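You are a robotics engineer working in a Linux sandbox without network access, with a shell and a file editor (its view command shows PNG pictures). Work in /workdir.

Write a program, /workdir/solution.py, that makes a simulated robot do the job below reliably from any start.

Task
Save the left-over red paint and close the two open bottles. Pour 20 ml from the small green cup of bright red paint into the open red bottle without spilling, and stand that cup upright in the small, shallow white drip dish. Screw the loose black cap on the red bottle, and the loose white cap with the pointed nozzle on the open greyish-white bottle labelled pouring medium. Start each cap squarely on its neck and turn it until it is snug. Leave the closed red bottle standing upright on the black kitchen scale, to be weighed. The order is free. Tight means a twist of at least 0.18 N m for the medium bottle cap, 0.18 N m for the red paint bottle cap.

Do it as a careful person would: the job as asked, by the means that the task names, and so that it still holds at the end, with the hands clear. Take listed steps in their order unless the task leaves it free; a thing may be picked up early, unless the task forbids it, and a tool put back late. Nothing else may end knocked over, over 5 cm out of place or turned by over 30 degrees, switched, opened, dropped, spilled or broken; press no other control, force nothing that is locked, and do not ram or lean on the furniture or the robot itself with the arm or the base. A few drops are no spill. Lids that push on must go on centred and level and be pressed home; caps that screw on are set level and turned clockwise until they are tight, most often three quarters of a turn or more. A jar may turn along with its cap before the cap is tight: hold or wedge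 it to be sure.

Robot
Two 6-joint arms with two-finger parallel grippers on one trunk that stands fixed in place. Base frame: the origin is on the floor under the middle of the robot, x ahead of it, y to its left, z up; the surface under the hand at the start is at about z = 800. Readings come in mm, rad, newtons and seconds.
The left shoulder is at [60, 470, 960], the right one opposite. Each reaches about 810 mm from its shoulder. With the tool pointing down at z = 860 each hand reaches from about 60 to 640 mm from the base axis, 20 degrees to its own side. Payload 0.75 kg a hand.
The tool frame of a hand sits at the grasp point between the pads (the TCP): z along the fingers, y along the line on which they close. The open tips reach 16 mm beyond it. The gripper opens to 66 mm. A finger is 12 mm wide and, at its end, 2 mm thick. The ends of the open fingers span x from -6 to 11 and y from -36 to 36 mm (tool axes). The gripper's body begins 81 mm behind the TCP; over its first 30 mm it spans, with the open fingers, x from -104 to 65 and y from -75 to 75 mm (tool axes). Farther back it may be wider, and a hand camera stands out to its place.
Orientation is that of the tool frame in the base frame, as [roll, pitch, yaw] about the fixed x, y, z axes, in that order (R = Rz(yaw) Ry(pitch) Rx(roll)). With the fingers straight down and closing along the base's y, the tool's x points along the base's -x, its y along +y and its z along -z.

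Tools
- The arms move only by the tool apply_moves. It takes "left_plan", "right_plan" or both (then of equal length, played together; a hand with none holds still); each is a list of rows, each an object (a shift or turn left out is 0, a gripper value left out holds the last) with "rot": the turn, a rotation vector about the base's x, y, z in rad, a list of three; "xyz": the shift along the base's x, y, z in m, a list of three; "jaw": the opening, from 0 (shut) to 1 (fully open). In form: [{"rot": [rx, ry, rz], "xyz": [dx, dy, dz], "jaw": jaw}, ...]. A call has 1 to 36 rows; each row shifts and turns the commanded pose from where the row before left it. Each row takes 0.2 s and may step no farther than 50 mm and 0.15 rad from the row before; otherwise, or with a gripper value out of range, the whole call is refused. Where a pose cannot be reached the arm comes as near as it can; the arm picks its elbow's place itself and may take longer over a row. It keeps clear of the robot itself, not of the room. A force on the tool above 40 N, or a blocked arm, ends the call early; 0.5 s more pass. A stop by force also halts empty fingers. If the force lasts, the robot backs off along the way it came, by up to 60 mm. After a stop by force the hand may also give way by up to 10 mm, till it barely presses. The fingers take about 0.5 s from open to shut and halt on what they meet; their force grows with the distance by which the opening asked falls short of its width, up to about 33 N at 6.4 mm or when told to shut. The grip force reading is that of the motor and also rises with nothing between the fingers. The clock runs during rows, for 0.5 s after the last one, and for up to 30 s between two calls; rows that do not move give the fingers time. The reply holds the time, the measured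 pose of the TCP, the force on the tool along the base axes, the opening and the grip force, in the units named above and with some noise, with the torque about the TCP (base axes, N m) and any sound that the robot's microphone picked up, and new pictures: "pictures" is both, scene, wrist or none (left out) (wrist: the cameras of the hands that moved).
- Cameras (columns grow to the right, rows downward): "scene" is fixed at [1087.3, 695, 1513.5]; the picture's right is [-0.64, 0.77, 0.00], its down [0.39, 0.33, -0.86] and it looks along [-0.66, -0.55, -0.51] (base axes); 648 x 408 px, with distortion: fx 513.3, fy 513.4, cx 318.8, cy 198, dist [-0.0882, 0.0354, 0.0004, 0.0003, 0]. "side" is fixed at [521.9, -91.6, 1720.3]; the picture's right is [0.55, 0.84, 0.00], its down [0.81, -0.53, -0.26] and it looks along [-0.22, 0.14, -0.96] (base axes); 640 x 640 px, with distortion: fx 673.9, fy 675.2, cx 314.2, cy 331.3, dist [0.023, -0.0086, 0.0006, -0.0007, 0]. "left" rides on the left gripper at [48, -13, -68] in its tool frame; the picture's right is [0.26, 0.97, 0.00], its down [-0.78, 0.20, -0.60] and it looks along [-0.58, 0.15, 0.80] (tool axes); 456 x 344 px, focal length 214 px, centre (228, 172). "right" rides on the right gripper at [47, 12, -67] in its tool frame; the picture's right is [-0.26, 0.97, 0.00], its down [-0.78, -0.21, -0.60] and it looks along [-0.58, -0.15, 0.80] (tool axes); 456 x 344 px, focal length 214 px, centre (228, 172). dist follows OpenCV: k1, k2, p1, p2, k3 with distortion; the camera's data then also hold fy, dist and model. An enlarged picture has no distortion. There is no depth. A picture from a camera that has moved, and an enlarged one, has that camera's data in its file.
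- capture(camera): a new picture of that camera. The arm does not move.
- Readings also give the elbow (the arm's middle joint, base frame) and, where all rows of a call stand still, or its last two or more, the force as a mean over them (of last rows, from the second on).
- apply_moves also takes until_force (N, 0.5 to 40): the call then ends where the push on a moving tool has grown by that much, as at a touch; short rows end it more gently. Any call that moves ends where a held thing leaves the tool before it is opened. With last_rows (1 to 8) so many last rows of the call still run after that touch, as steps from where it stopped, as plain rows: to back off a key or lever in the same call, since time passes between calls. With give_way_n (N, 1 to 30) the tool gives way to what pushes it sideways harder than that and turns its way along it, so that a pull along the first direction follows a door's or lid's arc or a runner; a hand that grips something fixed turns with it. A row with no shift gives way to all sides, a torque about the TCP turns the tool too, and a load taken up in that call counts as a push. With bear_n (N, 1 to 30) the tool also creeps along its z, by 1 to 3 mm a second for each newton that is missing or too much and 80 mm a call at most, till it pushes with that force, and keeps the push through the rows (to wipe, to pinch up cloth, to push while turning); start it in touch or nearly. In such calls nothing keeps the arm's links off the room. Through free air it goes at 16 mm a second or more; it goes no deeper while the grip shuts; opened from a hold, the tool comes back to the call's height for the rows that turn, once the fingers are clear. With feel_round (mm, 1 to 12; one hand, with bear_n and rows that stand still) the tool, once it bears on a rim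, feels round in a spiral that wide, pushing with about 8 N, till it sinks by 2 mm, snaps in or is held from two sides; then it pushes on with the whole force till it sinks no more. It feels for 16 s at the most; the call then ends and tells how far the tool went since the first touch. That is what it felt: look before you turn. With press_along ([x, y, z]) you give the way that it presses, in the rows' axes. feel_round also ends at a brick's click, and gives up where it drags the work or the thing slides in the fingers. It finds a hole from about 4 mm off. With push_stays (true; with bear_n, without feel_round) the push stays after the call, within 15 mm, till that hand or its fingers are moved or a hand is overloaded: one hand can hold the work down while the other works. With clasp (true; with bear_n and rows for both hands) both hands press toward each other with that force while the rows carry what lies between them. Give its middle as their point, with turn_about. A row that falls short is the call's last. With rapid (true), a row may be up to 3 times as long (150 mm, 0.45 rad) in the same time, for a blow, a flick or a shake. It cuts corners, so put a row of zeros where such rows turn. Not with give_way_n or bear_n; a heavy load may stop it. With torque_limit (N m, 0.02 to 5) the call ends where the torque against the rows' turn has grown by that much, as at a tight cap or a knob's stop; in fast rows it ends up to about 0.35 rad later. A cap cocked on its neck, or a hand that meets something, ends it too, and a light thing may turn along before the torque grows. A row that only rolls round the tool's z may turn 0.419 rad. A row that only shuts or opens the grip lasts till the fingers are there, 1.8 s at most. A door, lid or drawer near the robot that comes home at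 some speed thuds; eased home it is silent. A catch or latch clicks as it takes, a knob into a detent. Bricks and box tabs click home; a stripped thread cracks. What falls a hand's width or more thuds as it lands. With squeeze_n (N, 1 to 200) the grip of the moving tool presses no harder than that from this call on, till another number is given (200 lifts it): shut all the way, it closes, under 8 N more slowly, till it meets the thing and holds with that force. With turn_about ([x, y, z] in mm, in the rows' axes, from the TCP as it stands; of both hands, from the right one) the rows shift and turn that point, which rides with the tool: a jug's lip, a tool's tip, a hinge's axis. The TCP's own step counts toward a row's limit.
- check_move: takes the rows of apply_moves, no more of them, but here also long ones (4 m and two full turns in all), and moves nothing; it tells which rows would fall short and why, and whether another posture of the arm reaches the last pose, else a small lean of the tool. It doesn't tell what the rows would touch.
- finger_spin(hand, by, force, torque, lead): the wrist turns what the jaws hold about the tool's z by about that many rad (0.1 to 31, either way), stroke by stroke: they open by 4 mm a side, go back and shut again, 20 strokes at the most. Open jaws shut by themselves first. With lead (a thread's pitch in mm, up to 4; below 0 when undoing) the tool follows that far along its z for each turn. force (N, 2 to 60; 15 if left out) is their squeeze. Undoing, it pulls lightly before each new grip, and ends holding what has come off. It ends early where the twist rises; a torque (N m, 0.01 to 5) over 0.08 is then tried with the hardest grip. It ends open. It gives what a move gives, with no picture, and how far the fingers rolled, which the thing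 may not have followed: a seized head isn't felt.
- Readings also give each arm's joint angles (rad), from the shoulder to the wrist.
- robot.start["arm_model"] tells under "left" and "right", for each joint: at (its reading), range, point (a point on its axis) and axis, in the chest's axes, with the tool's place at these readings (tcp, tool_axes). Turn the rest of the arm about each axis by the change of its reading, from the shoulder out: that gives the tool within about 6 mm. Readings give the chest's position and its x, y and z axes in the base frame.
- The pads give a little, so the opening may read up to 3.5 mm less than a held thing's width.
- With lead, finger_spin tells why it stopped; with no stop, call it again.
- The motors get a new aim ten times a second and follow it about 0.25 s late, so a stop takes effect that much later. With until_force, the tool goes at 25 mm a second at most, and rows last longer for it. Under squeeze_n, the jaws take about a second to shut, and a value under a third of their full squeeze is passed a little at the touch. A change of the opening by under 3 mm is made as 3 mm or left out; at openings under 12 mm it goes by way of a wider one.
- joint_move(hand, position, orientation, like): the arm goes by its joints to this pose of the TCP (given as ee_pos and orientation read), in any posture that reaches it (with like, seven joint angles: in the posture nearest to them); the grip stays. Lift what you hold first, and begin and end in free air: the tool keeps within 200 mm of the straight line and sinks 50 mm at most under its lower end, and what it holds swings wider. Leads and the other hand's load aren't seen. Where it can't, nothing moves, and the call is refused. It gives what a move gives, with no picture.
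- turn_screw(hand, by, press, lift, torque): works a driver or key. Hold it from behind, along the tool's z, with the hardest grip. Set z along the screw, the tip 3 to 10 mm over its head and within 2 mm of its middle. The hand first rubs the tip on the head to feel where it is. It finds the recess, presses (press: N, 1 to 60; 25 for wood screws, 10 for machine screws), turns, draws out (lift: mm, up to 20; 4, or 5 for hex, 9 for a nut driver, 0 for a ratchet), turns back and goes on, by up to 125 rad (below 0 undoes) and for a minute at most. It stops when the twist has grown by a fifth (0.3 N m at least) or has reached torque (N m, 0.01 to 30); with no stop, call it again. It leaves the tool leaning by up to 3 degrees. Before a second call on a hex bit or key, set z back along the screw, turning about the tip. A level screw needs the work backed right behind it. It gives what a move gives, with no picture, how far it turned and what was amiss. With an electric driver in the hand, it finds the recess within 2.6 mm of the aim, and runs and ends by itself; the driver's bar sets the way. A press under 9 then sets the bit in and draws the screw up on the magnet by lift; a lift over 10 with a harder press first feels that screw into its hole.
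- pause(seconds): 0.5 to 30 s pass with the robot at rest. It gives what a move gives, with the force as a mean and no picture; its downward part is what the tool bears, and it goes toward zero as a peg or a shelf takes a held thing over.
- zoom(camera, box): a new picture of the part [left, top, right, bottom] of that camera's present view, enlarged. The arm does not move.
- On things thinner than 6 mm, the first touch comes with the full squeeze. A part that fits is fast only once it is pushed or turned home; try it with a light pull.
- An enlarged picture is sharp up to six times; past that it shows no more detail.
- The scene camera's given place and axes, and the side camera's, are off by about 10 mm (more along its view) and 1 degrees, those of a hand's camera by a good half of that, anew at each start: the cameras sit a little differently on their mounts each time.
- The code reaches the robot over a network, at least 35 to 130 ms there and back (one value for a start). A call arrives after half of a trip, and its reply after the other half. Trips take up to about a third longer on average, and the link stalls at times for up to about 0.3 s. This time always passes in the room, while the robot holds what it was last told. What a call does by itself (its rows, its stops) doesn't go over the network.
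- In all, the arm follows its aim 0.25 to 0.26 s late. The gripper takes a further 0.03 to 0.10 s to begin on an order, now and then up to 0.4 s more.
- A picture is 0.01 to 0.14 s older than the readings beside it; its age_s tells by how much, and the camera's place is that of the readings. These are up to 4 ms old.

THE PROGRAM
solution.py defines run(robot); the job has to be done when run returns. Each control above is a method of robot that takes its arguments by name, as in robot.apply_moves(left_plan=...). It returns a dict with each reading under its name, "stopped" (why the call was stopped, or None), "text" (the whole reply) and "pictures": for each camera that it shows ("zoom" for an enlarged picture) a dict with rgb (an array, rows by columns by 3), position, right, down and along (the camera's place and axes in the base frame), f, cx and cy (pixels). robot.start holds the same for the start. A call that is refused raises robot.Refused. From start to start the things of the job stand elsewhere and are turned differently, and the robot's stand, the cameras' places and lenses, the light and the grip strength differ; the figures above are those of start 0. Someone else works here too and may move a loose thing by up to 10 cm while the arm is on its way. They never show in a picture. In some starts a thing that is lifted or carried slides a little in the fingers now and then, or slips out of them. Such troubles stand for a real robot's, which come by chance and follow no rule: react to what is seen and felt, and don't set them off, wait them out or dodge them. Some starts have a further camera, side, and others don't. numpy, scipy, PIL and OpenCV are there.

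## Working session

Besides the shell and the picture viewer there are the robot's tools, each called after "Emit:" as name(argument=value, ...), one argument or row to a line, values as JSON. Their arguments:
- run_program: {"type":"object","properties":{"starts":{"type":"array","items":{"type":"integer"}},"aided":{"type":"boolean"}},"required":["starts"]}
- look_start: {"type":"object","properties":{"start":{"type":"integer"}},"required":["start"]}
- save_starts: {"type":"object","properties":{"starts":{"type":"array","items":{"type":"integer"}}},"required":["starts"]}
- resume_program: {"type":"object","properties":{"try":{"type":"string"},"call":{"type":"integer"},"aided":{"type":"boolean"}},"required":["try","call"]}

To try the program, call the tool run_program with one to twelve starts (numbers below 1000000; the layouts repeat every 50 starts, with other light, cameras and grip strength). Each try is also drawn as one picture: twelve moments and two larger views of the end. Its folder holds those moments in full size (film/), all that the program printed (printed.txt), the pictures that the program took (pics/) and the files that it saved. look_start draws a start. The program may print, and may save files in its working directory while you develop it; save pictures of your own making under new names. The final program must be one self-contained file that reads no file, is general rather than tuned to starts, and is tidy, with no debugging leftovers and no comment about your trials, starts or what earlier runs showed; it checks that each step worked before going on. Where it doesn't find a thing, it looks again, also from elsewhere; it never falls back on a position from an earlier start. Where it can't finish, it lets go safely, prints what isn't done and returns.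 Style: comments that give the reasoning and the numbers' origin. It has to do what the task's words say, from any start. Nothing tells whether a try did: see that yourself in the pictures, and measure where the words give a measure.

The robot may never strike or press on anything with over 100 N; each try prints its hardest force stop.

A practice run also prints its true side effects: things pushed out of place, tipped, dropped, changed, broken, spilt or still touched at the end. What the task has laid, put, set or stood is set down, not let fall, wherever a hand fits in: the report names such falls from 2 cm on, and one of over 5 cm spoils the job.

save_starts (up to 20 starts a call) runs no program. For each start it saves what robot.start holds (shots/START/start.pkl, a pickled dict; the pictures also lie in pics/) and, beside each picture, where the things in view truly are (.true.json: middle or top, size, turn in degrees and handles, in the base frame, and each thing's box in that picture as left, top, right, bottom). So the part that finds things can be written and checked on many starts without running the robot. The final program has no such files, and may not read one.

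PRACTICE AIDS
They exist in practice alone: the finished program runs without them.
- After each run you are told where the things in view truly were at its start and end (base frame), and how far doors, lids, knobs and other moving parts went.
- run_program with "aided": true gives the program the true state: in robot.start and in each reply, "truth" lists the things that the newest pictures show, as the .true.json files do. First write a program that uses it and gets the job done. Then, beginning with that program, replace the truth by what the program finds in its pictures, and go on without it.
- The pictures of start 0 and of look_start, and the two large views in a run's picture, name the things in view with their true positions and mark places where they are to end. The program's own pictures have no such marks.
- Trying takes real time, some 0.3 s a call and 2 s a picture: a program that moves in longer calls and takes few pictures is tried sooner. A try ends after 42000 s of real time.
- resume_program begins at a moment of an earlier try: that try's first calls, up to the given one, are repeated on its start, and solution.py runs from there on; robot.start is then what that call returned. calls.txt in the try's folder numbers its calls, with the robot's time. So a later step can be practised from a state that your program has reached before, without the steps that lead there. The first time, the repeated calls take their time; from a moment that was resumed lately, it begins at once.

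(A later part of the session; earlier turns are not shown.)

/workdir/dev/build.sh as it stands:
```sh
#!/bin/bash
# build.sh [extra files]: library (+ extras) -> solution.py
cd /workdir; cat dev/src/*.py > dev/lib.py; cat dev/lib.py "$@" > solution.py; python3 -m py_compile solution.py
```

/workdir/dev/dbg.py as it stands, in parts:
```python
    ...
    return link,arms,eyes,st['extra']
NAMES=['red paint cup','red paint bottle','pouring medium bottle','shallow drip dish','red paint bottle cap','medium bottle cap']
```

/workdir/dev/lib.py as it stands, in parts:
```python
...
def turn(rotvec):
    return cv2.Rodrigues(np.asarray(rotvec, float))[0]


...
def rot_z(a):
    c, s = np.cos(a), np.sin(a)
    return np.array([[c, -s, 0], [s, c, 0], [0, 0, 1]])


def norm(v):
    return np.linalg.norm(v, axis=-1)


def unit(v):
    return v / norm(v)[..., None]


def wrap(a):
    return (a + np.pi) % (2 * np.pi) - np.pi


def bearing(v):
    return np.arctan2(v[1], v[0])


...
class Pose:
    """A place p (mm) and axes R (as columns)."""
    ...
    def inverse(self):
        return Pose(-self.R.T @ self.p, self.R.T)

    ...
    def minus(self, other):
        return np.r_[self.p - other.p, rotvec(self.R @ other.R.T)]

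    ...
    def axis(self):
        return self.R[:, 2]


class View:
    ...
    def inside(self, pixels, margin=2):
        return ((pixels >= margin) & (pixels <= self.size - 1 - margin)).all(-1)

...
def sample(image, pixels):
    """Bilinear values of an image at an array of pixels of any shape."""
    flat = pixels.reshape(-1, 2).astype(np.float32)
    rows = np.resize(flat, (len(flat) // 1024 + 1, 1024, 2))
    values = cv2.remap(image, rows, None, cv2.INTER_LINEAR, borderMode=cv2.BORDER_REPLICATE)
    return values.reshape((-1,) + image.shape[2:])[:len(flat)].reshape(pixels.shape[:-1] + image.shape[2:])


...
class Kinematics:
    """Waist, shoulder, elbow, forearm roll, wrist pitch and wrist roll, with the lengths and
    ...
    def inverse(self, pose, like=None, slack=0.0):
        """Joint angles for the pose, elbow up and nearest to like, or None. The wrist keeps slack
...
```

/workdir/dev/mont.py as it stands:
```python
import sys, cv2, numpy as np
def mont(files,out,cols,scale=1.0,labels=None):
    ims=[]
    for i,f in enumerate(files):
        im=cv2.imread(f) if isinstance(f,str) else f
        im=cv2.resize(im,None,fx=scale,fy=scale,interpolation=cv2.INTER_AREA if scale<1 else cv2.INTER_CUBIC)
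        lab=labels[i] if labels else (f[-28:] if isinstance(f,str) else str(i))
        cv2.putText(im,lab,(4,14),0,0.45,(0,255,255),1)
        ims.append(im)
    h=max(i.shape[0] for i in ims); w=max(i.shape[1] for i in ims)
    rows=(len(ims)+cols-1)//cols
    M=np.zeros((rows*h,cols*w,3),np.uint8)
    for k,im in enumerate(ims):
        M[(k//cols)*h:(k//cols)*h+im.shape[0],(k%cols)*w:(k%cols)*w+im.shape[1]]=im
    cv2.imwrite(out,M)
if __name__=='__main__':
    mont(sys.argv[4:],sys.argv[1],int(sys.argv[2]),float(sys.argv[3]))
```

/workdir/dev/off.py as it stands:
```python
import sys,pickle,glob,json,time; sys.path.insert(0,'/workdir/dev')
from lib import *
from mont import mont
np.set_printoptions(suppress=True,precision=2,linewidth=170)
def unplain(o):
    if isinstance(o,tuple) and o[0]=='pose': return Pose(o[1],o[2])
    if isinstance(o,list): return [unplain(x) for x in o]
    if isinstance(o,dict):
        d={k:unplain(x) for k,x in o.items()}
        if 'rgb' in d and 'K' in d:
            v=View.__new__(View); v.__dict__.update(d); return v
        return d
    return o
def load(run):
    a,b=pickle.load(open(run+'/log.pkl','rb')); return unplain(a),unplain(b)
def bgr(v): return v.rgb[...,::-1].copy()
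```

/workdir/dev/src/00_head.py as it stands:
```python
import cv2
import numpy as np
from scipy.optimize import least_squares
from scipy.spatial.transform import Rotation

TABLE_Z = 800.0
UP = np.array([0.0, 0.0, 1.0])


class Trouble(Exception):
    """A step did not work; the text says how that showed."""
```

View /workdir/dev/m1.png

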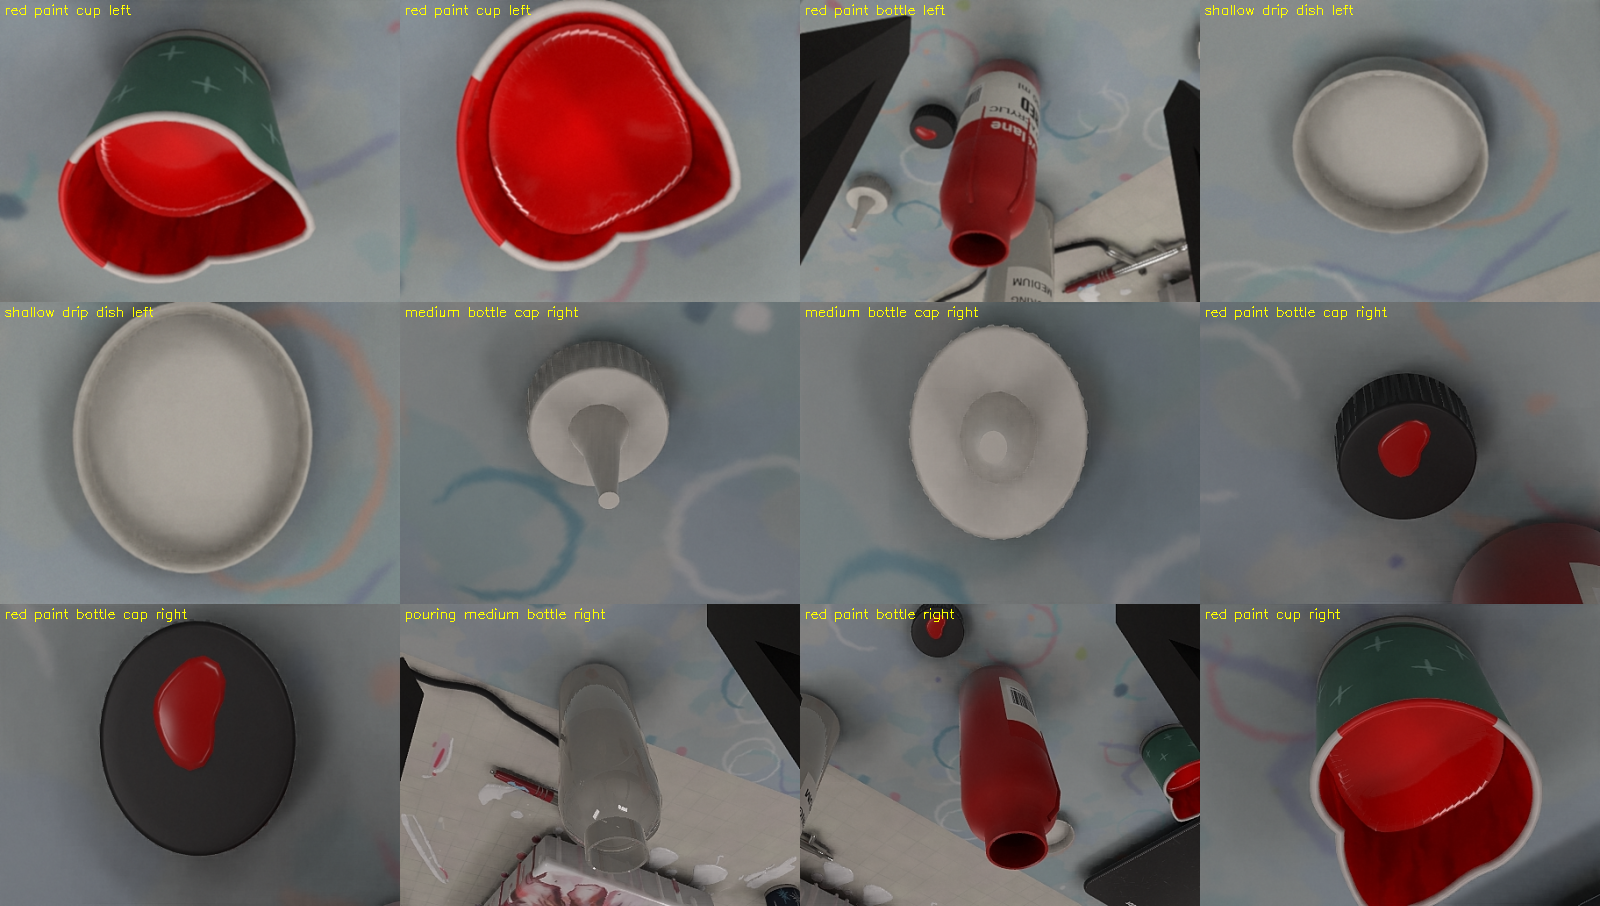

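```bash
cd /workdir; cat > dev/src/50_shape.py <<'E'
# ---------------------------------------------------------------- shapes and their outlines

class Shape:
    """A thing about an upright axis, with its origin in the middle of its foot. The profile lists
    (radius, height) from the foot up; a radius may be a list for equal steps round the axis.
    Creases are the indices of those corners that show as a line also when seen face on."""

    ANGLES = np.arange(72) * 2 * np.pi / 72

    def __init__(self, profile, creases):
        corners = [(np.interp(self.ANGLES, np.arange(np.size(r)) * 2 * np.pi / np.size(r), np.atleast_1d(r),
                              period=2 * np.pi), z) for r, z in profile]
        rings, self.crease = [corners[0]], [0 in creases]
        for k, ((r0, z0), (r1, z1)) in enumerate(zip(corners, corners[1:]), 1):
            parts = int(abs(z1 - z0) / 2.5) + 1
            rings += [(r0 + t * (r1 - r0), z0 + t * (z1 - z0)) for t in np.arange(1, parts + 1) / parts]
            self.crease += [False] * (parts - 1) + [k in creases]
        self.radii, self.heights = np.array([r for r, _ in rings]), np.array([z for _, z in rings], float)
        self.mesh = np.stack([self.radii * np.cos(self.ANGLES), self.radii * np.sin(self.ANGLES),
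                              self.heights[:, None] + 0 * self.radii], -1)
        self.height, self.radius = self.heights.max(), self.radii.max()

    def depth(self, points):
        """How far points lie inside the side wall (below 0: outside); far out above or below."""
        z = points[..., 2]
        ring = np.interp(z, self.heights, np.arange(len(self.heights)))
        column = np.round(np.arctan2(points[..., 1], points[..., 0]) / self.ANGLES[1]).astype(int) % 72
        low = np.minimum(ring.astype(int), len(self.heights) - 2)
        radius = self.radii[low, column] + (ring - low) * (self.radii[low + 1, column] - self.radii[low, column])
        return np.minimum(radius - norm(points[..., :2]), np.minimum(z, self.height - z))

    def outline(self, eye):
        """The pieces of line that an eye at that place sees: their middles and their vectors."""
        around, along = np.roll(self.mesh, -1, 1) - self.mesh, np.diff(self.mesh, axis=0)
        facing = (np.cross(around[:-1] + around[1:], along) * (eye - self.mesh[:-1])).sum(-1) > 0
        below = np.r_[np.full((1, 72), eye[2] < 0), facing]
        above = np.r_[facing, np.full((1, 72), eye[2] > self.height)]
        level = (below != above) | (below | above) & np.array(self.crease)[:, None]
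        upright = (facing != np.roll(facing, 1, 1)) & (along[..., 2] > 0)
        points = np.r_[(self.mesh + around / 2)[level], (self.mesh[:-1] + along / 2)[upright]]
        vectors = np.r_[around[level], along[upright]]
        seen = ~self.hides(points, eye)
        return points[seen], vectors[seen]

    def hides(self, points, eye):
        steps = np.linspace(0, 1, 40)[1:, None, None] ** 1.5 * 1.1 * max(self.height, 2 * self.radius)
        return (self.depth(points + steps * unit(eye - points)) > 0.5).any(0)


def edge_strengths(view, points, vectors, offsets, grain):
    """How strong an edge the picture has across each piece of line, at offsets (mm) from it: from
    0 to 1, and about a half for a step of 6 %. Also gives the directions of those offsets."""
    across = unit(np.cross(vectors, points - view.pose.p))
    scale = view.f / np.median((points - view.pose.p) @ view.pose.axis)  # pixels a mm
    blur = max(0.6 * grain * scale, 0.7)
    tones = np.log(cv2.GaussianBlur(view.rgb.astype(np.float32), None, blur) + 20)
    pixels = view.pixels(points[:, None] + offsets[:, None] * across[:, None])
    slope = np.gradient(sample(tones, pixels), offsets, axis=1)
    step = 2.5 * blur / scale * norm(slope) / np.sqrt(3)
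    # Only the crests count, or the broad flanks of a strong edge would outweigh a faint one.
    crest = step / np.maximum(maximum_filter1d(step, 7, axis=1), 1e-6)
    return step / (step + 0.06) * crest ** 2 * view.inside(pixels), across


def fit_outline(shape, pose, views, spread, hidden=None):
    """Shifts and turns a shape, by up to twice the spread along and about its own axes, till its
    outline lies on the pictures' edges. hidden(points, eye) tells what other things cover.
    Returns the pose and the mean strength of the edges under the outline."""
    guess, spread = pose, np.array(spread, float)
    free = spread > 0
    lever = np.repeat([1, max(shape.radius, shape.height / 2)], 3)
    reach = 2 * spread
    for _ in range(8):
        grain = max((reach * lever).max() / 10, 0.2)
        offsets = np.arange(-30, 31) * grain / 2
        strengths, moves, weights = [], [], []
        for view in views:
            points, vectors = shape.outline(pose.inverse().at(view.pose.p))
            placed = pose.at(points)
            keep = view.inside(view.pixels(placed))
            if hidden:
                keep &= ~hidden(placed, view.pose.p)
            if keep.sum() < 10:
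                continue
            strength, across = edge_strengths(view, placed[keep], vectors[keep] @ pose.R.T, offsets, grain)
            across = across @ pose.R
            strengths.append(strength)
            moves.append(np.c_[across, np.cross(points[keep], across)][:, free])
            weights.append(norm(np.cross(vectors[keep] @ pose.R.T, unit(placed[keep] - view.pose.p))))
        if not strengths:
            return guess, 0.0
        strengths, moves, weights = map(np.concatenate, (strengths, moves, weights))
        weights /= weights.sum()
        rows = np.arange(len(moves))
        off = (guess.inverse() * pose).minus(Pose([0, 0, 0]))[free]

        def score(x):
            at = np.clip(x @ moves.T / (grain / 2) + 30, 0, 59.999)
            low = at.astype(int)
            fits = (strengths[rows, low] * (low + 1 - at) + strengths[rows, low + 1] * (at - low)) @ weights
            return fits - 0.003 * (((x + off) / spread[free]) ** 2).sum(-1), fits
        best, random = np.zeros(free.sum()), np.random.default_rng(0)
        for width in (1, 0.3, 0.1, 0.03):
            tries = np.r_[[best], best + width * reach[free] * random.uniform(-1, 1, (250 * free.sum(), free.sum()))]
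            best = tries[score(tries)[0].argmax()]
        x = np.zeros(6)
        x[free] = best
        pose = pose * Pose(x[:3], turn(x[3:]))
        if grain <= 0.2:
            break
        reach = reach / 2.5
    return pose, score(best)[1]


E
sed -i 's/^from scipy.optimize import least_squares/from scipy.ndimage import maximum_filter1d\nfrom scipy.optimize import least_squares/' dev/src/00_head.py
cat >> dev/off.py <<'E'
def draw(v,shape,pose,scale=2,col=(0,255,0),im=None,gain=1.4):
    if im is None: im=cv2.resize(np.clip(bgr(v)*gain,0,255).astype(np.uint8),None,fx=scale,fy=scale,interpolation=cv2.INTER_CUBIC)
    P,_=shape.outline(pose.inverse().at(v.pose.p))
    for u in (v.pixels(pose.at(P))+.5)*scale-.5:
        if abs(u).max()<1e4: cv2.circle(im,(int(u[0]*16),int(u[1]*16)),14,col,-1,cv2.LINE_AA,4)
    return im
def crop(im,v,c,rad,scale,size=400):
    u=(v.pixels(c)+.5)*scale; r=v.f*rad/norm(c-v.pose.p)*scale
    M=np.array([[size/2/r,0,size/2-u[0]*size/2/r],[0,size/2/r,size/2-u[1]*size/2/r]])
    return cv2.warpAffine(im,M,(size,size),flags=cv2.INTER_LINEAR)
E
dev/build.sh; cat > dev/t.py <<'E'
from off import *
V,X=load('runs/010_start3'); T=X['T']
def arc(r0,z0,r1,z1,n=5,a1=1.25):
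    a=np.linspace(0,a1,n); return [(r0-(r0-r1)*(1-np.cos(t))/(1-np.cos(a1)),z0+(z1-z0)*np.sin(t)/np.sin(a1)) for t in a]
M={'red paint bottle':(lambda p:Shape([(p[0]-2,0),(p[0],p[6])]+arc(p[0],p[1],p[2],p[3])+[(p[2],p[4]),(p[5],p[4])],[6,7,8]),[26.3,115,14.85,134,149,13.3,3]),
'pouring medium bottle':(lambda p:Shape([(p[0]-2,0),(p[0],p[6])]+arc(p[0],p[1],p[2],p[3])+[(p[2],p[4]),(p[5],p[4])],[6,7,8]),[30,122,15.65,143,160,14.2,3]),
'red paint bottle cap':(lambda p:Shape([(p[0],0),(p[0],p[1]-p[2]),(p[0]-p[2],p[1])],[2]),[17.8,15,.7]),
'medium bottle cap':(lambda p:Shape([(p[0],0),(p[0],p[1]-.7),(p[0]-.7,p[1]),(p[2],p[1]),(p[3],p[4]),(p[5],p[6])],[2,3,5]),[18.3,17,7.5,4.3,28,2.2,47]),
'shallow drip dish':(lambda p:Shape([(p[0],0),(p[1],p[2]),(p[3],p[2])],[1,2]),[26,27.7,11,26.3])}
ims=[]
from scipy.optimize import minimize
for n,(mk,p) in M.items():
    vs=[v for v in V if v.tag==n]; p=np.array(p,float); pose=Pose([*T[n]['centre'][:2],800])
    t=time.time(); pose,q=fit_outline(mk(p),pose,vs,[4,4,0,0,0,0]); t=time.time()-t
    offs=np.arange(-4,5)*.15
    def sc(p,pose,grain):
        s=mk(p); tot=0;W=0
        for v in vs:
            P,D=s.outline(pose.inverse().at(v.pose.p)); e,_=edge_strengths(v,pose.at(P),D,offs*grain/.3,grain); w=norm(D); tot+=e[:,4]@w; W+=w.sum()
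        return tot/W
    for grain in (1,.5,.25):
        for k in range(len(p)):
            c=[p+np.eye(len(p))[k]*d*grain for d in (0,-1.5,-1,-.5,.5,1,1.5)]; p=max(c,key=lambda p:sc(p,pose,grain))
        pose,q=fit_outline(mk(p),pose,vs,[1,1,0,0,0,0])
    print(n,p,pose.p-T[n]['centre'],q,t,[ (v.name,(lambda r:(r[0].p[:2]-pose.p[:2],round(r[1],2)))(fit_outline(mk(p),pose,[v],[1,1,0,0,0,0]))) for v in vs])
    for v in vs[:4]: ims.append(crop(draw(v,mk(p),pose),v,np.array(T[n]['centre']),max(T[n]['size'])*.62,2))
    ims+= [ims[-1]*0]*(4-len(vs))
mont(ims,'dev/m1.png',4,1)
E
python3 dev/t.py
```

```text
red paint bottle [ 26.43 114.88  13.35 133.12 149.5   13.3    3.12] [ -2.49  -1.21 -74.  ] 0.5101626245214146 0.21433472633361816 [('side', (array([-0.63, -0.65]), np.float64(0.64))), ('scene', (array([0., 0.]), np.float64(0.55))), ('left', (array([-0.12,  0.12]), np.float64(0.56))), ('right', (array([0., 0.]), np.float64(0.55)))]
pouring medium bottle [ 30.   119.38  14.9  143.62 159.88  15.07   3.88] [ -2.33  -0.55 -80.  ] 0.3441790118853823 0.1573934555053711 [('side', (array([ 0.29, -1.48]), np.float64(0.36))), ('scene', (array([-0.06,  0.11]), np.float64(0.39))), ('right', (array([-0.09, -0.15]), np.float64(0.38)))]
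red paint bottle cap [17.93 16.    0.45] [-2.36 -1.22 -8.  ] 0.4795849622981682 0.10044097900390625 [('side', (array([0., 0.]), np.float64(0.45))), ('scene', (array([0., 0.]), np.float64(0.6))), ('right', (array([0., 0.]), np.float64(0.48))), ('right', (array([ 0.08, -0.13]), np.float64(0.44)))]
medium bottle cap [18.8  15.38  7.75  4.17 28.38  2.45 47.88] [ -1.88  -1.31 -23.  ] 0.35631365358028527 0.23390483856201172 [('side', (array([0.02, 0.14]), np.float64(0.38))), ('scene', (array([ 0.08, -0.13]), np.float64(0.48))), ('right', (array([0., 0.]), np.float64(0.4))), ('right', (array([-0.38, -0.39]), np.float64(0.26)))]
shallow drip dish [26.62 27.7  11.   27.8 ] [-3.65 -1.17 -6.  ] 0.44577596049861623 0.10010147094726562 [('side', (array([-0.09, -0.03]), np.float64(0.5))), ('scene', (array([0.25, 0.23]), np.float64(0.54))), ('left', (array([0.06, 0.46]), np.float64(0.46))), ('left', (array([-0.1 , -0.03]), np.float64(0.43)))]
```

View /workdir/dev/m1.png

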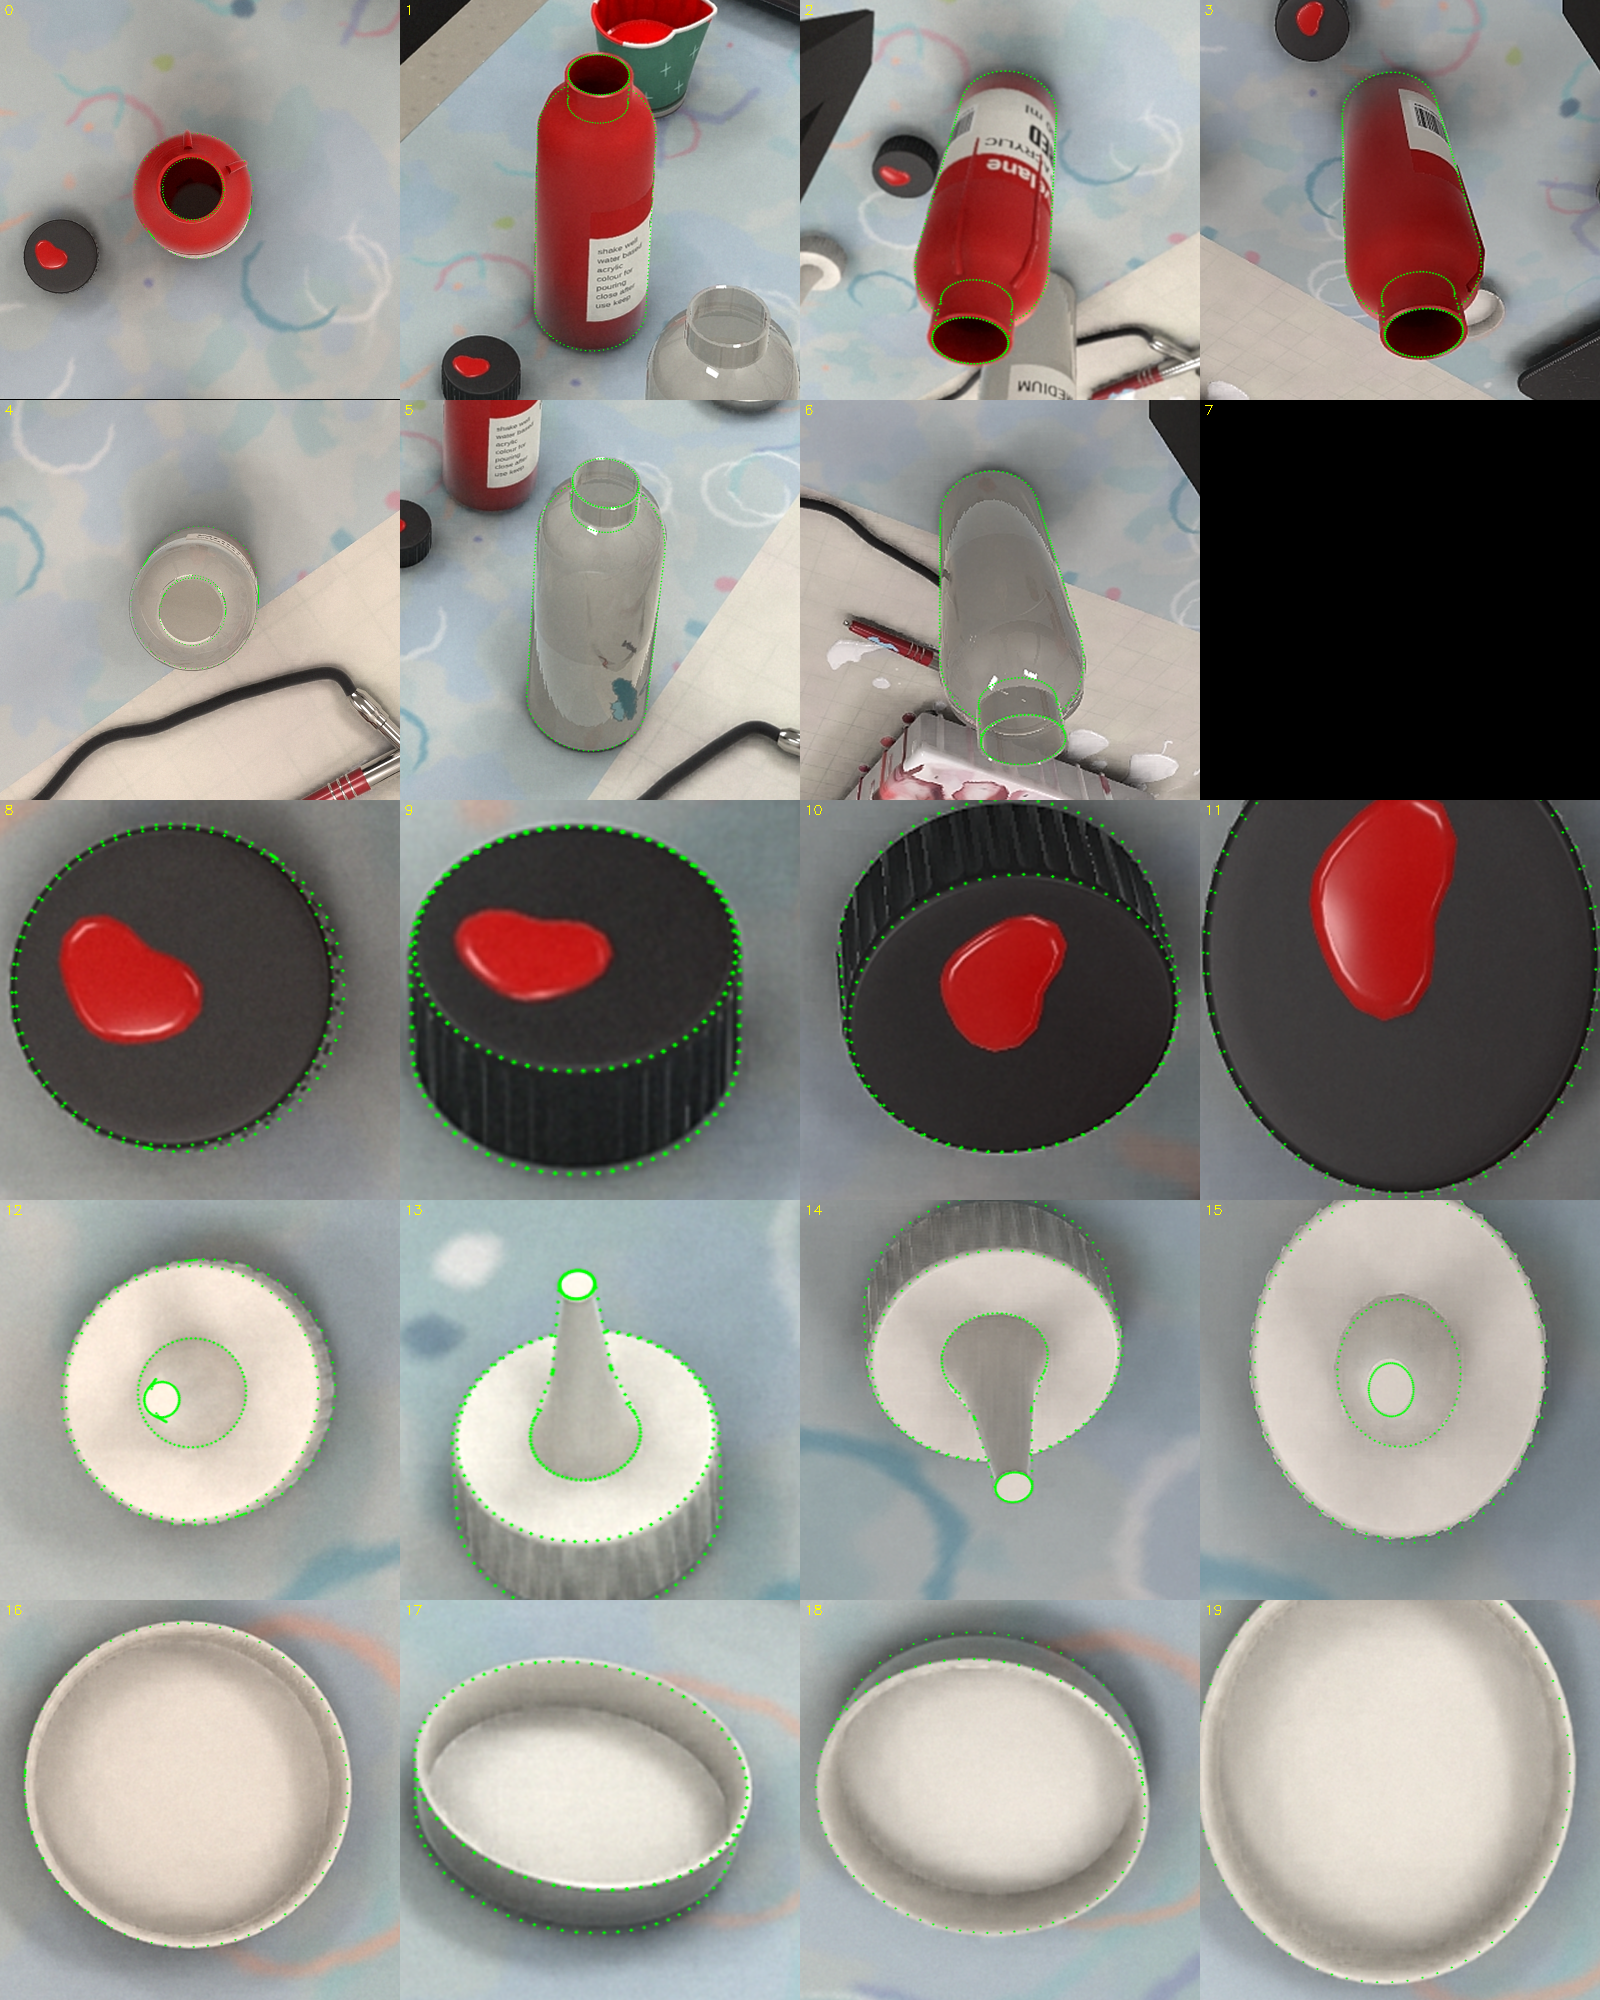

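```bash
cd /workdir; cat > dev/t.py <<'E'
from off import *
V,X=load('runs/010_start3'); T=X['T']
vs=[v for v in V if v.tag=='red paint cup']; print([v.name for v in vs])
c=np.array([317-2.4-2,128-1.2-2,0.])
# rim mid line from white rim / outer edge
th=np.arange(360)*np.pi/180; rr=np.arange(15,42,.05)
def rimline(v,z):
    P=c+np.stack([np.cos(th)[:,None]*rr,np.sin(th)[:,None]*rr,np.full((360,len(rr)),z)],-1)
    C=sample(v.rgb.astype(np.float32),v.pixels(P)); red=(C[...,0]-C[...,1])/(C[...,0]+C[...,1]+1)
    last=np.array([rr[np.where(r>0.35)[0].max()] for r in red])   # end of red = inner edge of white or outer edge of red rim
    out=C[np.arange(360),np.clip(((last+1.1-15)/.05).astype(int),0,len(rr)-1)]
    return last,out
for z in (852,853,854):
    L=[rimline(v,z)[0] for v in vs]
    print(z,[np.median(abs(l-L[0])).round(2) for l in L])
r,o=rimline(vs[0],853); r2,o2=rimline(vs[3],853)
print(np.c_[np.arange(0,360,10),r[::10],r2[::10],o[::10,1]].T)
# base circle
best=None
for rb in np.arange(19,23,.25):
    s=Shape([(rb,0),(rb+.3,2.4)],[])
    class B(Shape):
        def outline(self,eye):
            P,D=Shape.outline(self,eye); k=(P[:,2]<.1)&((unit(P[:,:2])@unit(eye[:2]))>.3); return P[k],D[k]
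    s.__class__=B
    pose,q=fit_outline(s,Pose([c[0],c[1],800]),[vs[1],vs[2],vs[4]],[2,2,0,0,0,0]); print(rb,pose.p-c,q)
E
python3 dev/t.py
```

```text
['side', 'scene', 'left', 'left', 'right']
852 [np.float64(0.0), np.float64(2.0), np.float64(1.85), np.float64(0.3), np.float64(1.05)]
853 [np.float64(0.0), np.float64(1.05), np.float64(1.0), np.float64(0.2), np.float64(0.6)]
854 [np.float64(0.0), np.float64(0.33), np.float64(0.25), np.float64(0.2), np.float64(0.1)]
[[  0.    10.    20.    30.    40.    50.    60.    70.    80.    90.   100.   110.   120.   130.   140.   150.   160.   170.   180.   190.   200.   210.   220.
  230.   240.   250.   260.   270.   280.   290.   300.   310.   320.   330.   340.   350.  ]
 [ 19.95  22.5   25.7   30.05  34.    32.85  30.7   28.45  26.35  25.45  26.25  27.1   27.55  27.65  27.7   27.65  27.55  27.45  27.4   27.25  29.45  29.35  29.25
   29.1   29.    28.8   28.55  28.15  25.3   24.6   23.8   22.7   21.4   20.    18.55  17.9 ]
 [ 20.25  22.75  26.05  30.45  34.3   33.05  30.8   28.55  26.4   25.55  26.45  27.2   27.55  27.6   27.6   27.55  27.4   27.3   27.2   27.05  29.25  29.15  29.
   28.95  28.8   28.65  28.4   28.05  25.35  24.7   23.95  22.9   21.75  20.35  18.9   18.15]
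 [164.69 162.16 163.64 166.5  164.25 161.87 162.39 160.71 163.41 164.16 160.91 160.41 167.15 167.98 161.53 163.91 162.41 162.12 160.24 163.83  99.41 100.28 101.56
   99.37  96.11  91.    90.27  78.53 162.54 161.   165.73 169.24 165.64 162.97 158.77 158.75]]
19.0 [ -0.89   0.76 800.  ] 0.32950915821419513
19.25 [ -1.7   -1.67 800.  ] 0.33278394326873556
19.5 [ -1.34  -1.65 800.  ] 0.32543326066073386
19.75 [ -1.13  -1.43 800.  ] 0.3584307460921344
20.0 [  0.34   0.52 800.  ] 0.3844359003749732
20.25 [  1.54   0.62 800.  ] 0.38097757927589143
20.5 [ -0.1   -0.94 800.  ] 0.3670706095371022
20.75 [  0.11   1.36 800.  ] 0.39075141644178163
21.0 [  0.01   1.76 800.  ] 0.3851097896780962
21.25 [  0.79   1.66 800.  ] 0.3710072526843897
21.5 [  0.13   0.56 800.  ] 0.4113572601083918
21.75 [ -0.13   0.93 800.  ] 0.4279703950099466
22.0 [ -0.09   0.61 800.  ] 0.42575004713013165
22.25 [  1.63  -1.46 800.  ] 0.3301628753952827
22.5 [  0.82  -0.24 800.  ] 0.3461589404183419
22.75 [  1.     3.22 800.  ] 0.3879410116303868
```

```bash
cd /workdir; cat > dev/t.py <<'E'
from off import *
V,X=load('runs/010_start3'); T=X['T']
vs=[v for v in V if v.tag=='red paint cup']
c=np.array([317-2.4-2-.1,128-1.2-2+.8,0.])
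th=np.arange(360)*np.pi/180; rr=np.arange(15,42,.05)
def rimline(v,z):
    P=c+np.stack([np.cos(th)[:,None]*rr,np.sin(th)[:,None]*rr,np.full((360,len(rr)),z)],-1)
    C=sample(v.rgb.astype(np.float32),v.pixels(P)); red=(C[...,0]-C[...,1])/(C[...,0]+C[...,1]+1)
    last=np.array([rr[np.where(r>0.35)[0].max()] for r in red])
    out=C[np.arange(360),np.clip(((last+1.1-15)/.05).astype(int),0,len(rr)-1)]
    return last-1.95*(out[:,1]<125)*((th>3.2)&(th<5))
r=(rimline(vs[0],853.6)+rimline(vs[3],853.6))/2
from scipy.ndimage import median_filter
r=median_filter(r,5,mode='wrap'); k=int(round(np.mean(np.where(r>r.max()-.15)[0]))); print('spout at',k,r.max())
rin=np.roll(r,-k)[::10]; print(np.round(rin,1).tolist())
def mk(p):
    wall=lambda z: p[0]+(p[1]-p[0])*z/52+(rin+.4-p[1])*(z/52)**p[2]
    slope=np.gradient(np.r_[rin[-1],rin,rin[0]])[1:-1]/np.radians(10)/rin
    return Shape([(p[0],0)]+[(wall(z),z) for z in (13,26,39,52)]+[(rin+2*np.sqrt(1+slope**2),52.6),(rin+2*np.sqrt(1+slope**2),53.4),(rin,53.6)],[6,7])
p=np.array([21.7,27.5,1.5]); pose=Pose([c[0],c[1],800],rot_z(np.radians(k)))
offs=np.arange(-4,5)*.15
def sc(p,pose,grain):
    s=mk(p); tot=0;W=0
    for v in vs:
        P,D=s.outline(pose.inverse().at(v.pose.p)); e,_=edge_strengths(v,pose.at(P),D,offs*grain/.3,grain); w=norm(D); tot+=e[:,4]@w; W+=w.sum()
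    return tot/W
for grain in (.6,.4,.25):
    for j in range(len(p)):
        cc=[p+np.eye(len(p))[j]*d*grain for d in (0,-1.5,-1,-.5,.5,1,1.5)]; p=max(cc,key=lambda p:sc(p,pose,grain))
print(p)
pose2,q=fit_outline(mk(p),pose,vs,[2,2,0,0,0,.1]); print(pose2.minus(pose),q)
ims=[crop(draw(v,mk(p),pose2,3),v,c+[0,0,827],44,3,500) for v in vs]
mont(ims,'dev/m1.png',3,1)
# paint level
E
python3 dev/t.py
```

```text
spout at 40 33.77500000000026
[33.8, 32.1, 29.9, 27.6, 25.5, 24.7, 25.5, 26.3, 26.7, 26.9, 27.0, 27.1, 27.1, 27.1, 27.2, 27.2, 27.6, 27.6, 27.6, 27.6, 27.6, 27.5, 28.3, 27.9, 26.1, 25.4, 24.5, 23.3, 22.0, 20.4, 18.7, 18.7, 20.7, 23.0, 26.3, 30.6]
[22.23 27.15  1.3 ]
[ 0.12 -0.06  0.    0.    0.    0.01] 0.41968688562122664
```

View /workdir/dev/m1.png

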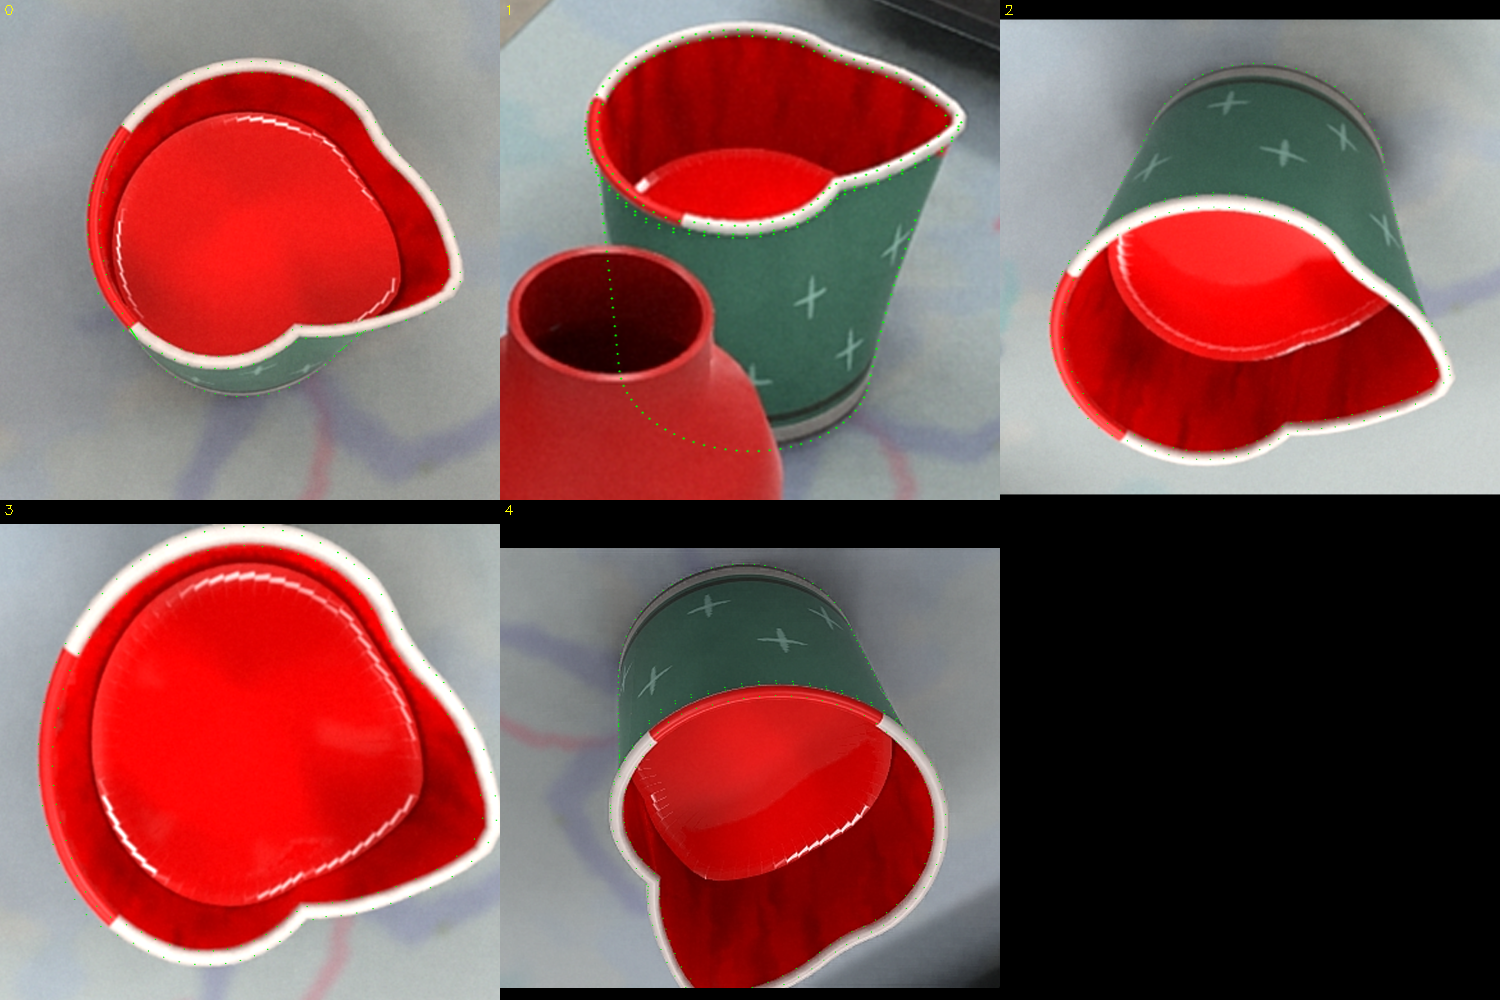

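```bash
cd /workdir; cat > dev/layouts.py <<'E'
from off import *
def layout(s):
    T={}
    for f in glob.glob(f'/workdir/shots/{s}/pics/*.true.json'):
        d=json.load(open(f)); d=d if isinstance(d,list) else d.get('things',d)
        for t in d: T.setdefault(t['name'],t)
    return T
if __name__=='__main__':
    L=np.array([60,470]);R=np.array([60,-470])
    st=pickle.load(open('shots/0/start.pkl','rb')); k=Kinematics(st,'left'); print(k.low,k.high)
    print('s  cupL cupR spout-rel | redL redR | medL medR | dishL dishR | panL | blackR whiteR | shift')
    for s in range(50):
        T=layout(s); P=lambda n: np.array((T[n].get('centre') or T[n].get('top'))[:2]) if n in T else np.full(2,np.nan)
        c=P('red paint cup'); rel=np.degrees(wrap(np.radians(T['red paint cup']['yaw']+20)-bearing(c-L)))
        print('%2d %4.0f %4.0f %4.0f | %4.0f %4.0f | %4.0f %4.0f | %4.0f %4.0f | %4.0f | %4.0f %4.0f |'%(s,norm(c-L),norm(c-R),rel,norm(P('red paint bottle')-L),norm(P('red paint bottle')-R),norm(P('pouring medium bottle')-L),norm(P('pouring medium bottle')-R),norm(P('shallow drip dish')-L),norm(P('shallow drip dish')-R),norm(P('kitchen scale pan')-L),norm(P('red paint bottle cap')-R),norm(P('medium bottle cap')-R)),(P('kitchen scale')-[380,250]).astype(int))
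E
python3 dev/layouts.py
```

```text
[-3.05 -1.82  0.03 -3.05 -1.83 -3.05] [3.05 1.22 3.11 3.05 2.2  3.05]
s  cupL cupR spout-rel | redL redR | medL medR | dishL dishR | panL | blackR whiteR | shift
 0  573  701  -56 |  535  486 |  680  596 |  597  812 |  403 |  446  380 | [0 0]
 1  625  612   62 |  572  547 |  788  561 |  702  680 |  473 |  448  398 | [-9223372036854775808 -9223372036854775808]
 2  477  633  116 |  597  576 |  836  492 |  594  743 |  403 |  446  380 | [0 0]
 3  428  651   94 |  585  548 |  737  558 |  523  720 |  378 |  484  411 | [ 0 50]
 4  391  640 -171 |  514  570 |  694  533 |  460  665 |  378 |  484  411 | [ 0 50]
 5  538  523   71 |  506  632 |  733  499 |  683  748 |  403 |  446  380 | [0 0]
 6  500  634 -150 |  594  659 |  808  531 |  493  751 |  424 |  517  450 | [50 50]
 7  537  608 -151 |  608  450 |  719  531 |  703  683 |  433 |  410  354 | [  0 -50]
 8  503  546   32 |  649  529 |  830  484 |  561  687 |  403 |  446  380 | [0 0]
 9  502  652  -79 |  646  596 |  751  631 |  685  713 |  446 |  481  422 | [50  0]
10  465  584   48 |  552  508 |  640  517 |  691  772 |  403 |  446  380 | [0 0]
11  460  561  157 |  588  457 |  748  482 |  643  607 |  403 |  446  380 | [0 0]
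12  528  609 -150 |  604  481 |  863  454 |  562  818 |  403 |  446  380 | [0 0]
13  499  664  -15 |  612  580 |  831  463 |  691  776 |  378 |  484  411 | [ 0 50]
14  492  613   92 |  639  542 |  793  503 |  546  707 |  403 |  446  380 | [0 0]
15  452  600   -6 |  544  598 |  714  512 |  546  871 |  359 |  524  446 | [  0 100]
16  464  672  106 |  506  528 |  746  491 |  623  808 |  378 |  484  411 | [ 0 50]
17  468  647    1 |  635  415 |  799  450 |  622  812 |  403 |  446  380 | [0 0]
18  494  558 -130 |  642  510 |  785  482 |  663  644 |  433 |  410  354 | [  0 -50]
19  461  651 -177 |  623  561 |  806  456 |  614  841 |  403 |  446  380 | [0 0]
20  455  726   -2 |  557  490 |  687  576 |  598  836 |  359 |  524  446 | [  0 100]
21  533  651   24 |  594  522 |  714  596 |  618  829 |  403 |  446  380 | [0 0]
22  476  612  -45 |  543  653 |  726  595 |  588  833 |  403 |  446  380 | [0 0]
23  569  640  -70 |  676  520 |  791  463 |  725  679 |  433 |  410  354 | [  0 -50]
24  491  598  -89 |  653  555 |  841  487 |  661  674 |  403 |  446  380 | [0 0]
25  478  629   60 |  574  503 |  785  544 |  558  739 |  424 |  517  450 | [50 50]
26  448  606   82 |  601  567 |  710  600 |  644  773 |  403 |  446  380 | [0 0]
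27  509  587   29 |  611  488 |  810  457 |  601  655 |  403 |  446  380 | [0 0]
28  497  652 -108 |  588  590 |  762  486 |  592  816 |  378 |  484  411 | [ 0 50]
29  483  714  141 |  458  606 |  661  551 |  630  827 |  359 |  524  446 | [  0 100]
30  551  610 -127 |  586  467 |  700  555 |  568  710 |  403 |  446  380 | [0 0]
31  483  536  169 |  595  499 |  865  420 |  603  720 |  403 |  446  380 | [0 0]
32  555  679  -87 |  550  572 |  780  576 |  623  842 |  446 |  481  422 | [50  0]
33  580  567    1 |  560  474 |  733  487 |  697  686 |  403 |  446  380 | [0 0]
34  454  586  -53 |  556  529 |  727  537 |  665  627 |  403 |  446  380 | [0 0]
35  579  464  -92 |  641  491 |  794  468 |  633  610 |  433 |  410  354 | [  0 -50]
36  448  650 -139 |  561  586 |  766  589 |  702  861 |  424 |  517  450 | [50 50]
37  408  661  178 |  657  558 |  808  493 |  503  720 |  378 |  484  411 | [ 0 50]
38  531  517 -103 |  610  583 |  812  465 |  589  729 |  403 |  446  380 | [0 0]
39  489  604   47 |  622  535 |  889  434 |  561  714 |  446 |  481  422 | [50  0]
40  503  712  -90 |  664  540 |  842  469 |  644  787 |  378 |  484  411 | [ 0 50]
41  470  664 -130 |  577  585 |  724  513 |  609  740 |  403 |  446  380 | [0 0]
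42  425  622 -143 |  606  620 |  701  569 |  634  758 |  378 |  484  411 | [ 0 50]
43  526  702  144 |  600  568 |  863  564 |  684  750 |  490 |  519  465 | [100   0]
44  453  585 -156 |  554  515 |  710  562 |  603  656 |  403 |  446  380 | [0 0]
45  491  576  124 |  624  533 |  891  465 |  629  641 |  446 |  481  422 | [50  0]
46  518  529  131 |  630  551 |  859  427 |  553  661 |  403 |  446  380 | [0 0]
47  540  506  -33 |  592  561 |  856  440 |  533  637 |  403 |  446  380 | [0 0]
48  412  661  132 |  553  582 |  796  498 |  596  782 |  378 |  484  411 | [ 0 50]
49  485  694    9 |  426  614 |  606  592 |  656  827 |  359 |  524  nan | [  0 100]/workdir/dev/layouts.py:15: RuntimeWarning: invalid value encountered in cast
  print('%2d %4.0f %4.0f %4.0f | %4.0f %4.0f | %4.0f %4.0f | %4.0f %4.0f | %4.0f | %4.0f %4.0f |'%(s,norm(c-L),norm(c-R),rel,norm(P('red paint bottle')-L),norm(P('red paint bottle')-R),norm(P('pouring medium bottle')-L),norm(P('pouring medium bottle')-R),norm(P('shallow drip dish')-L),norm(P('shallow drip dish')-R),norm(P('kitchen scale pan')-L),norm(P('red paint bottle cap')-R),norm(P('medium bottle cap')-R)),(P('kitchen scale')-[380,250]).astype(int))
```

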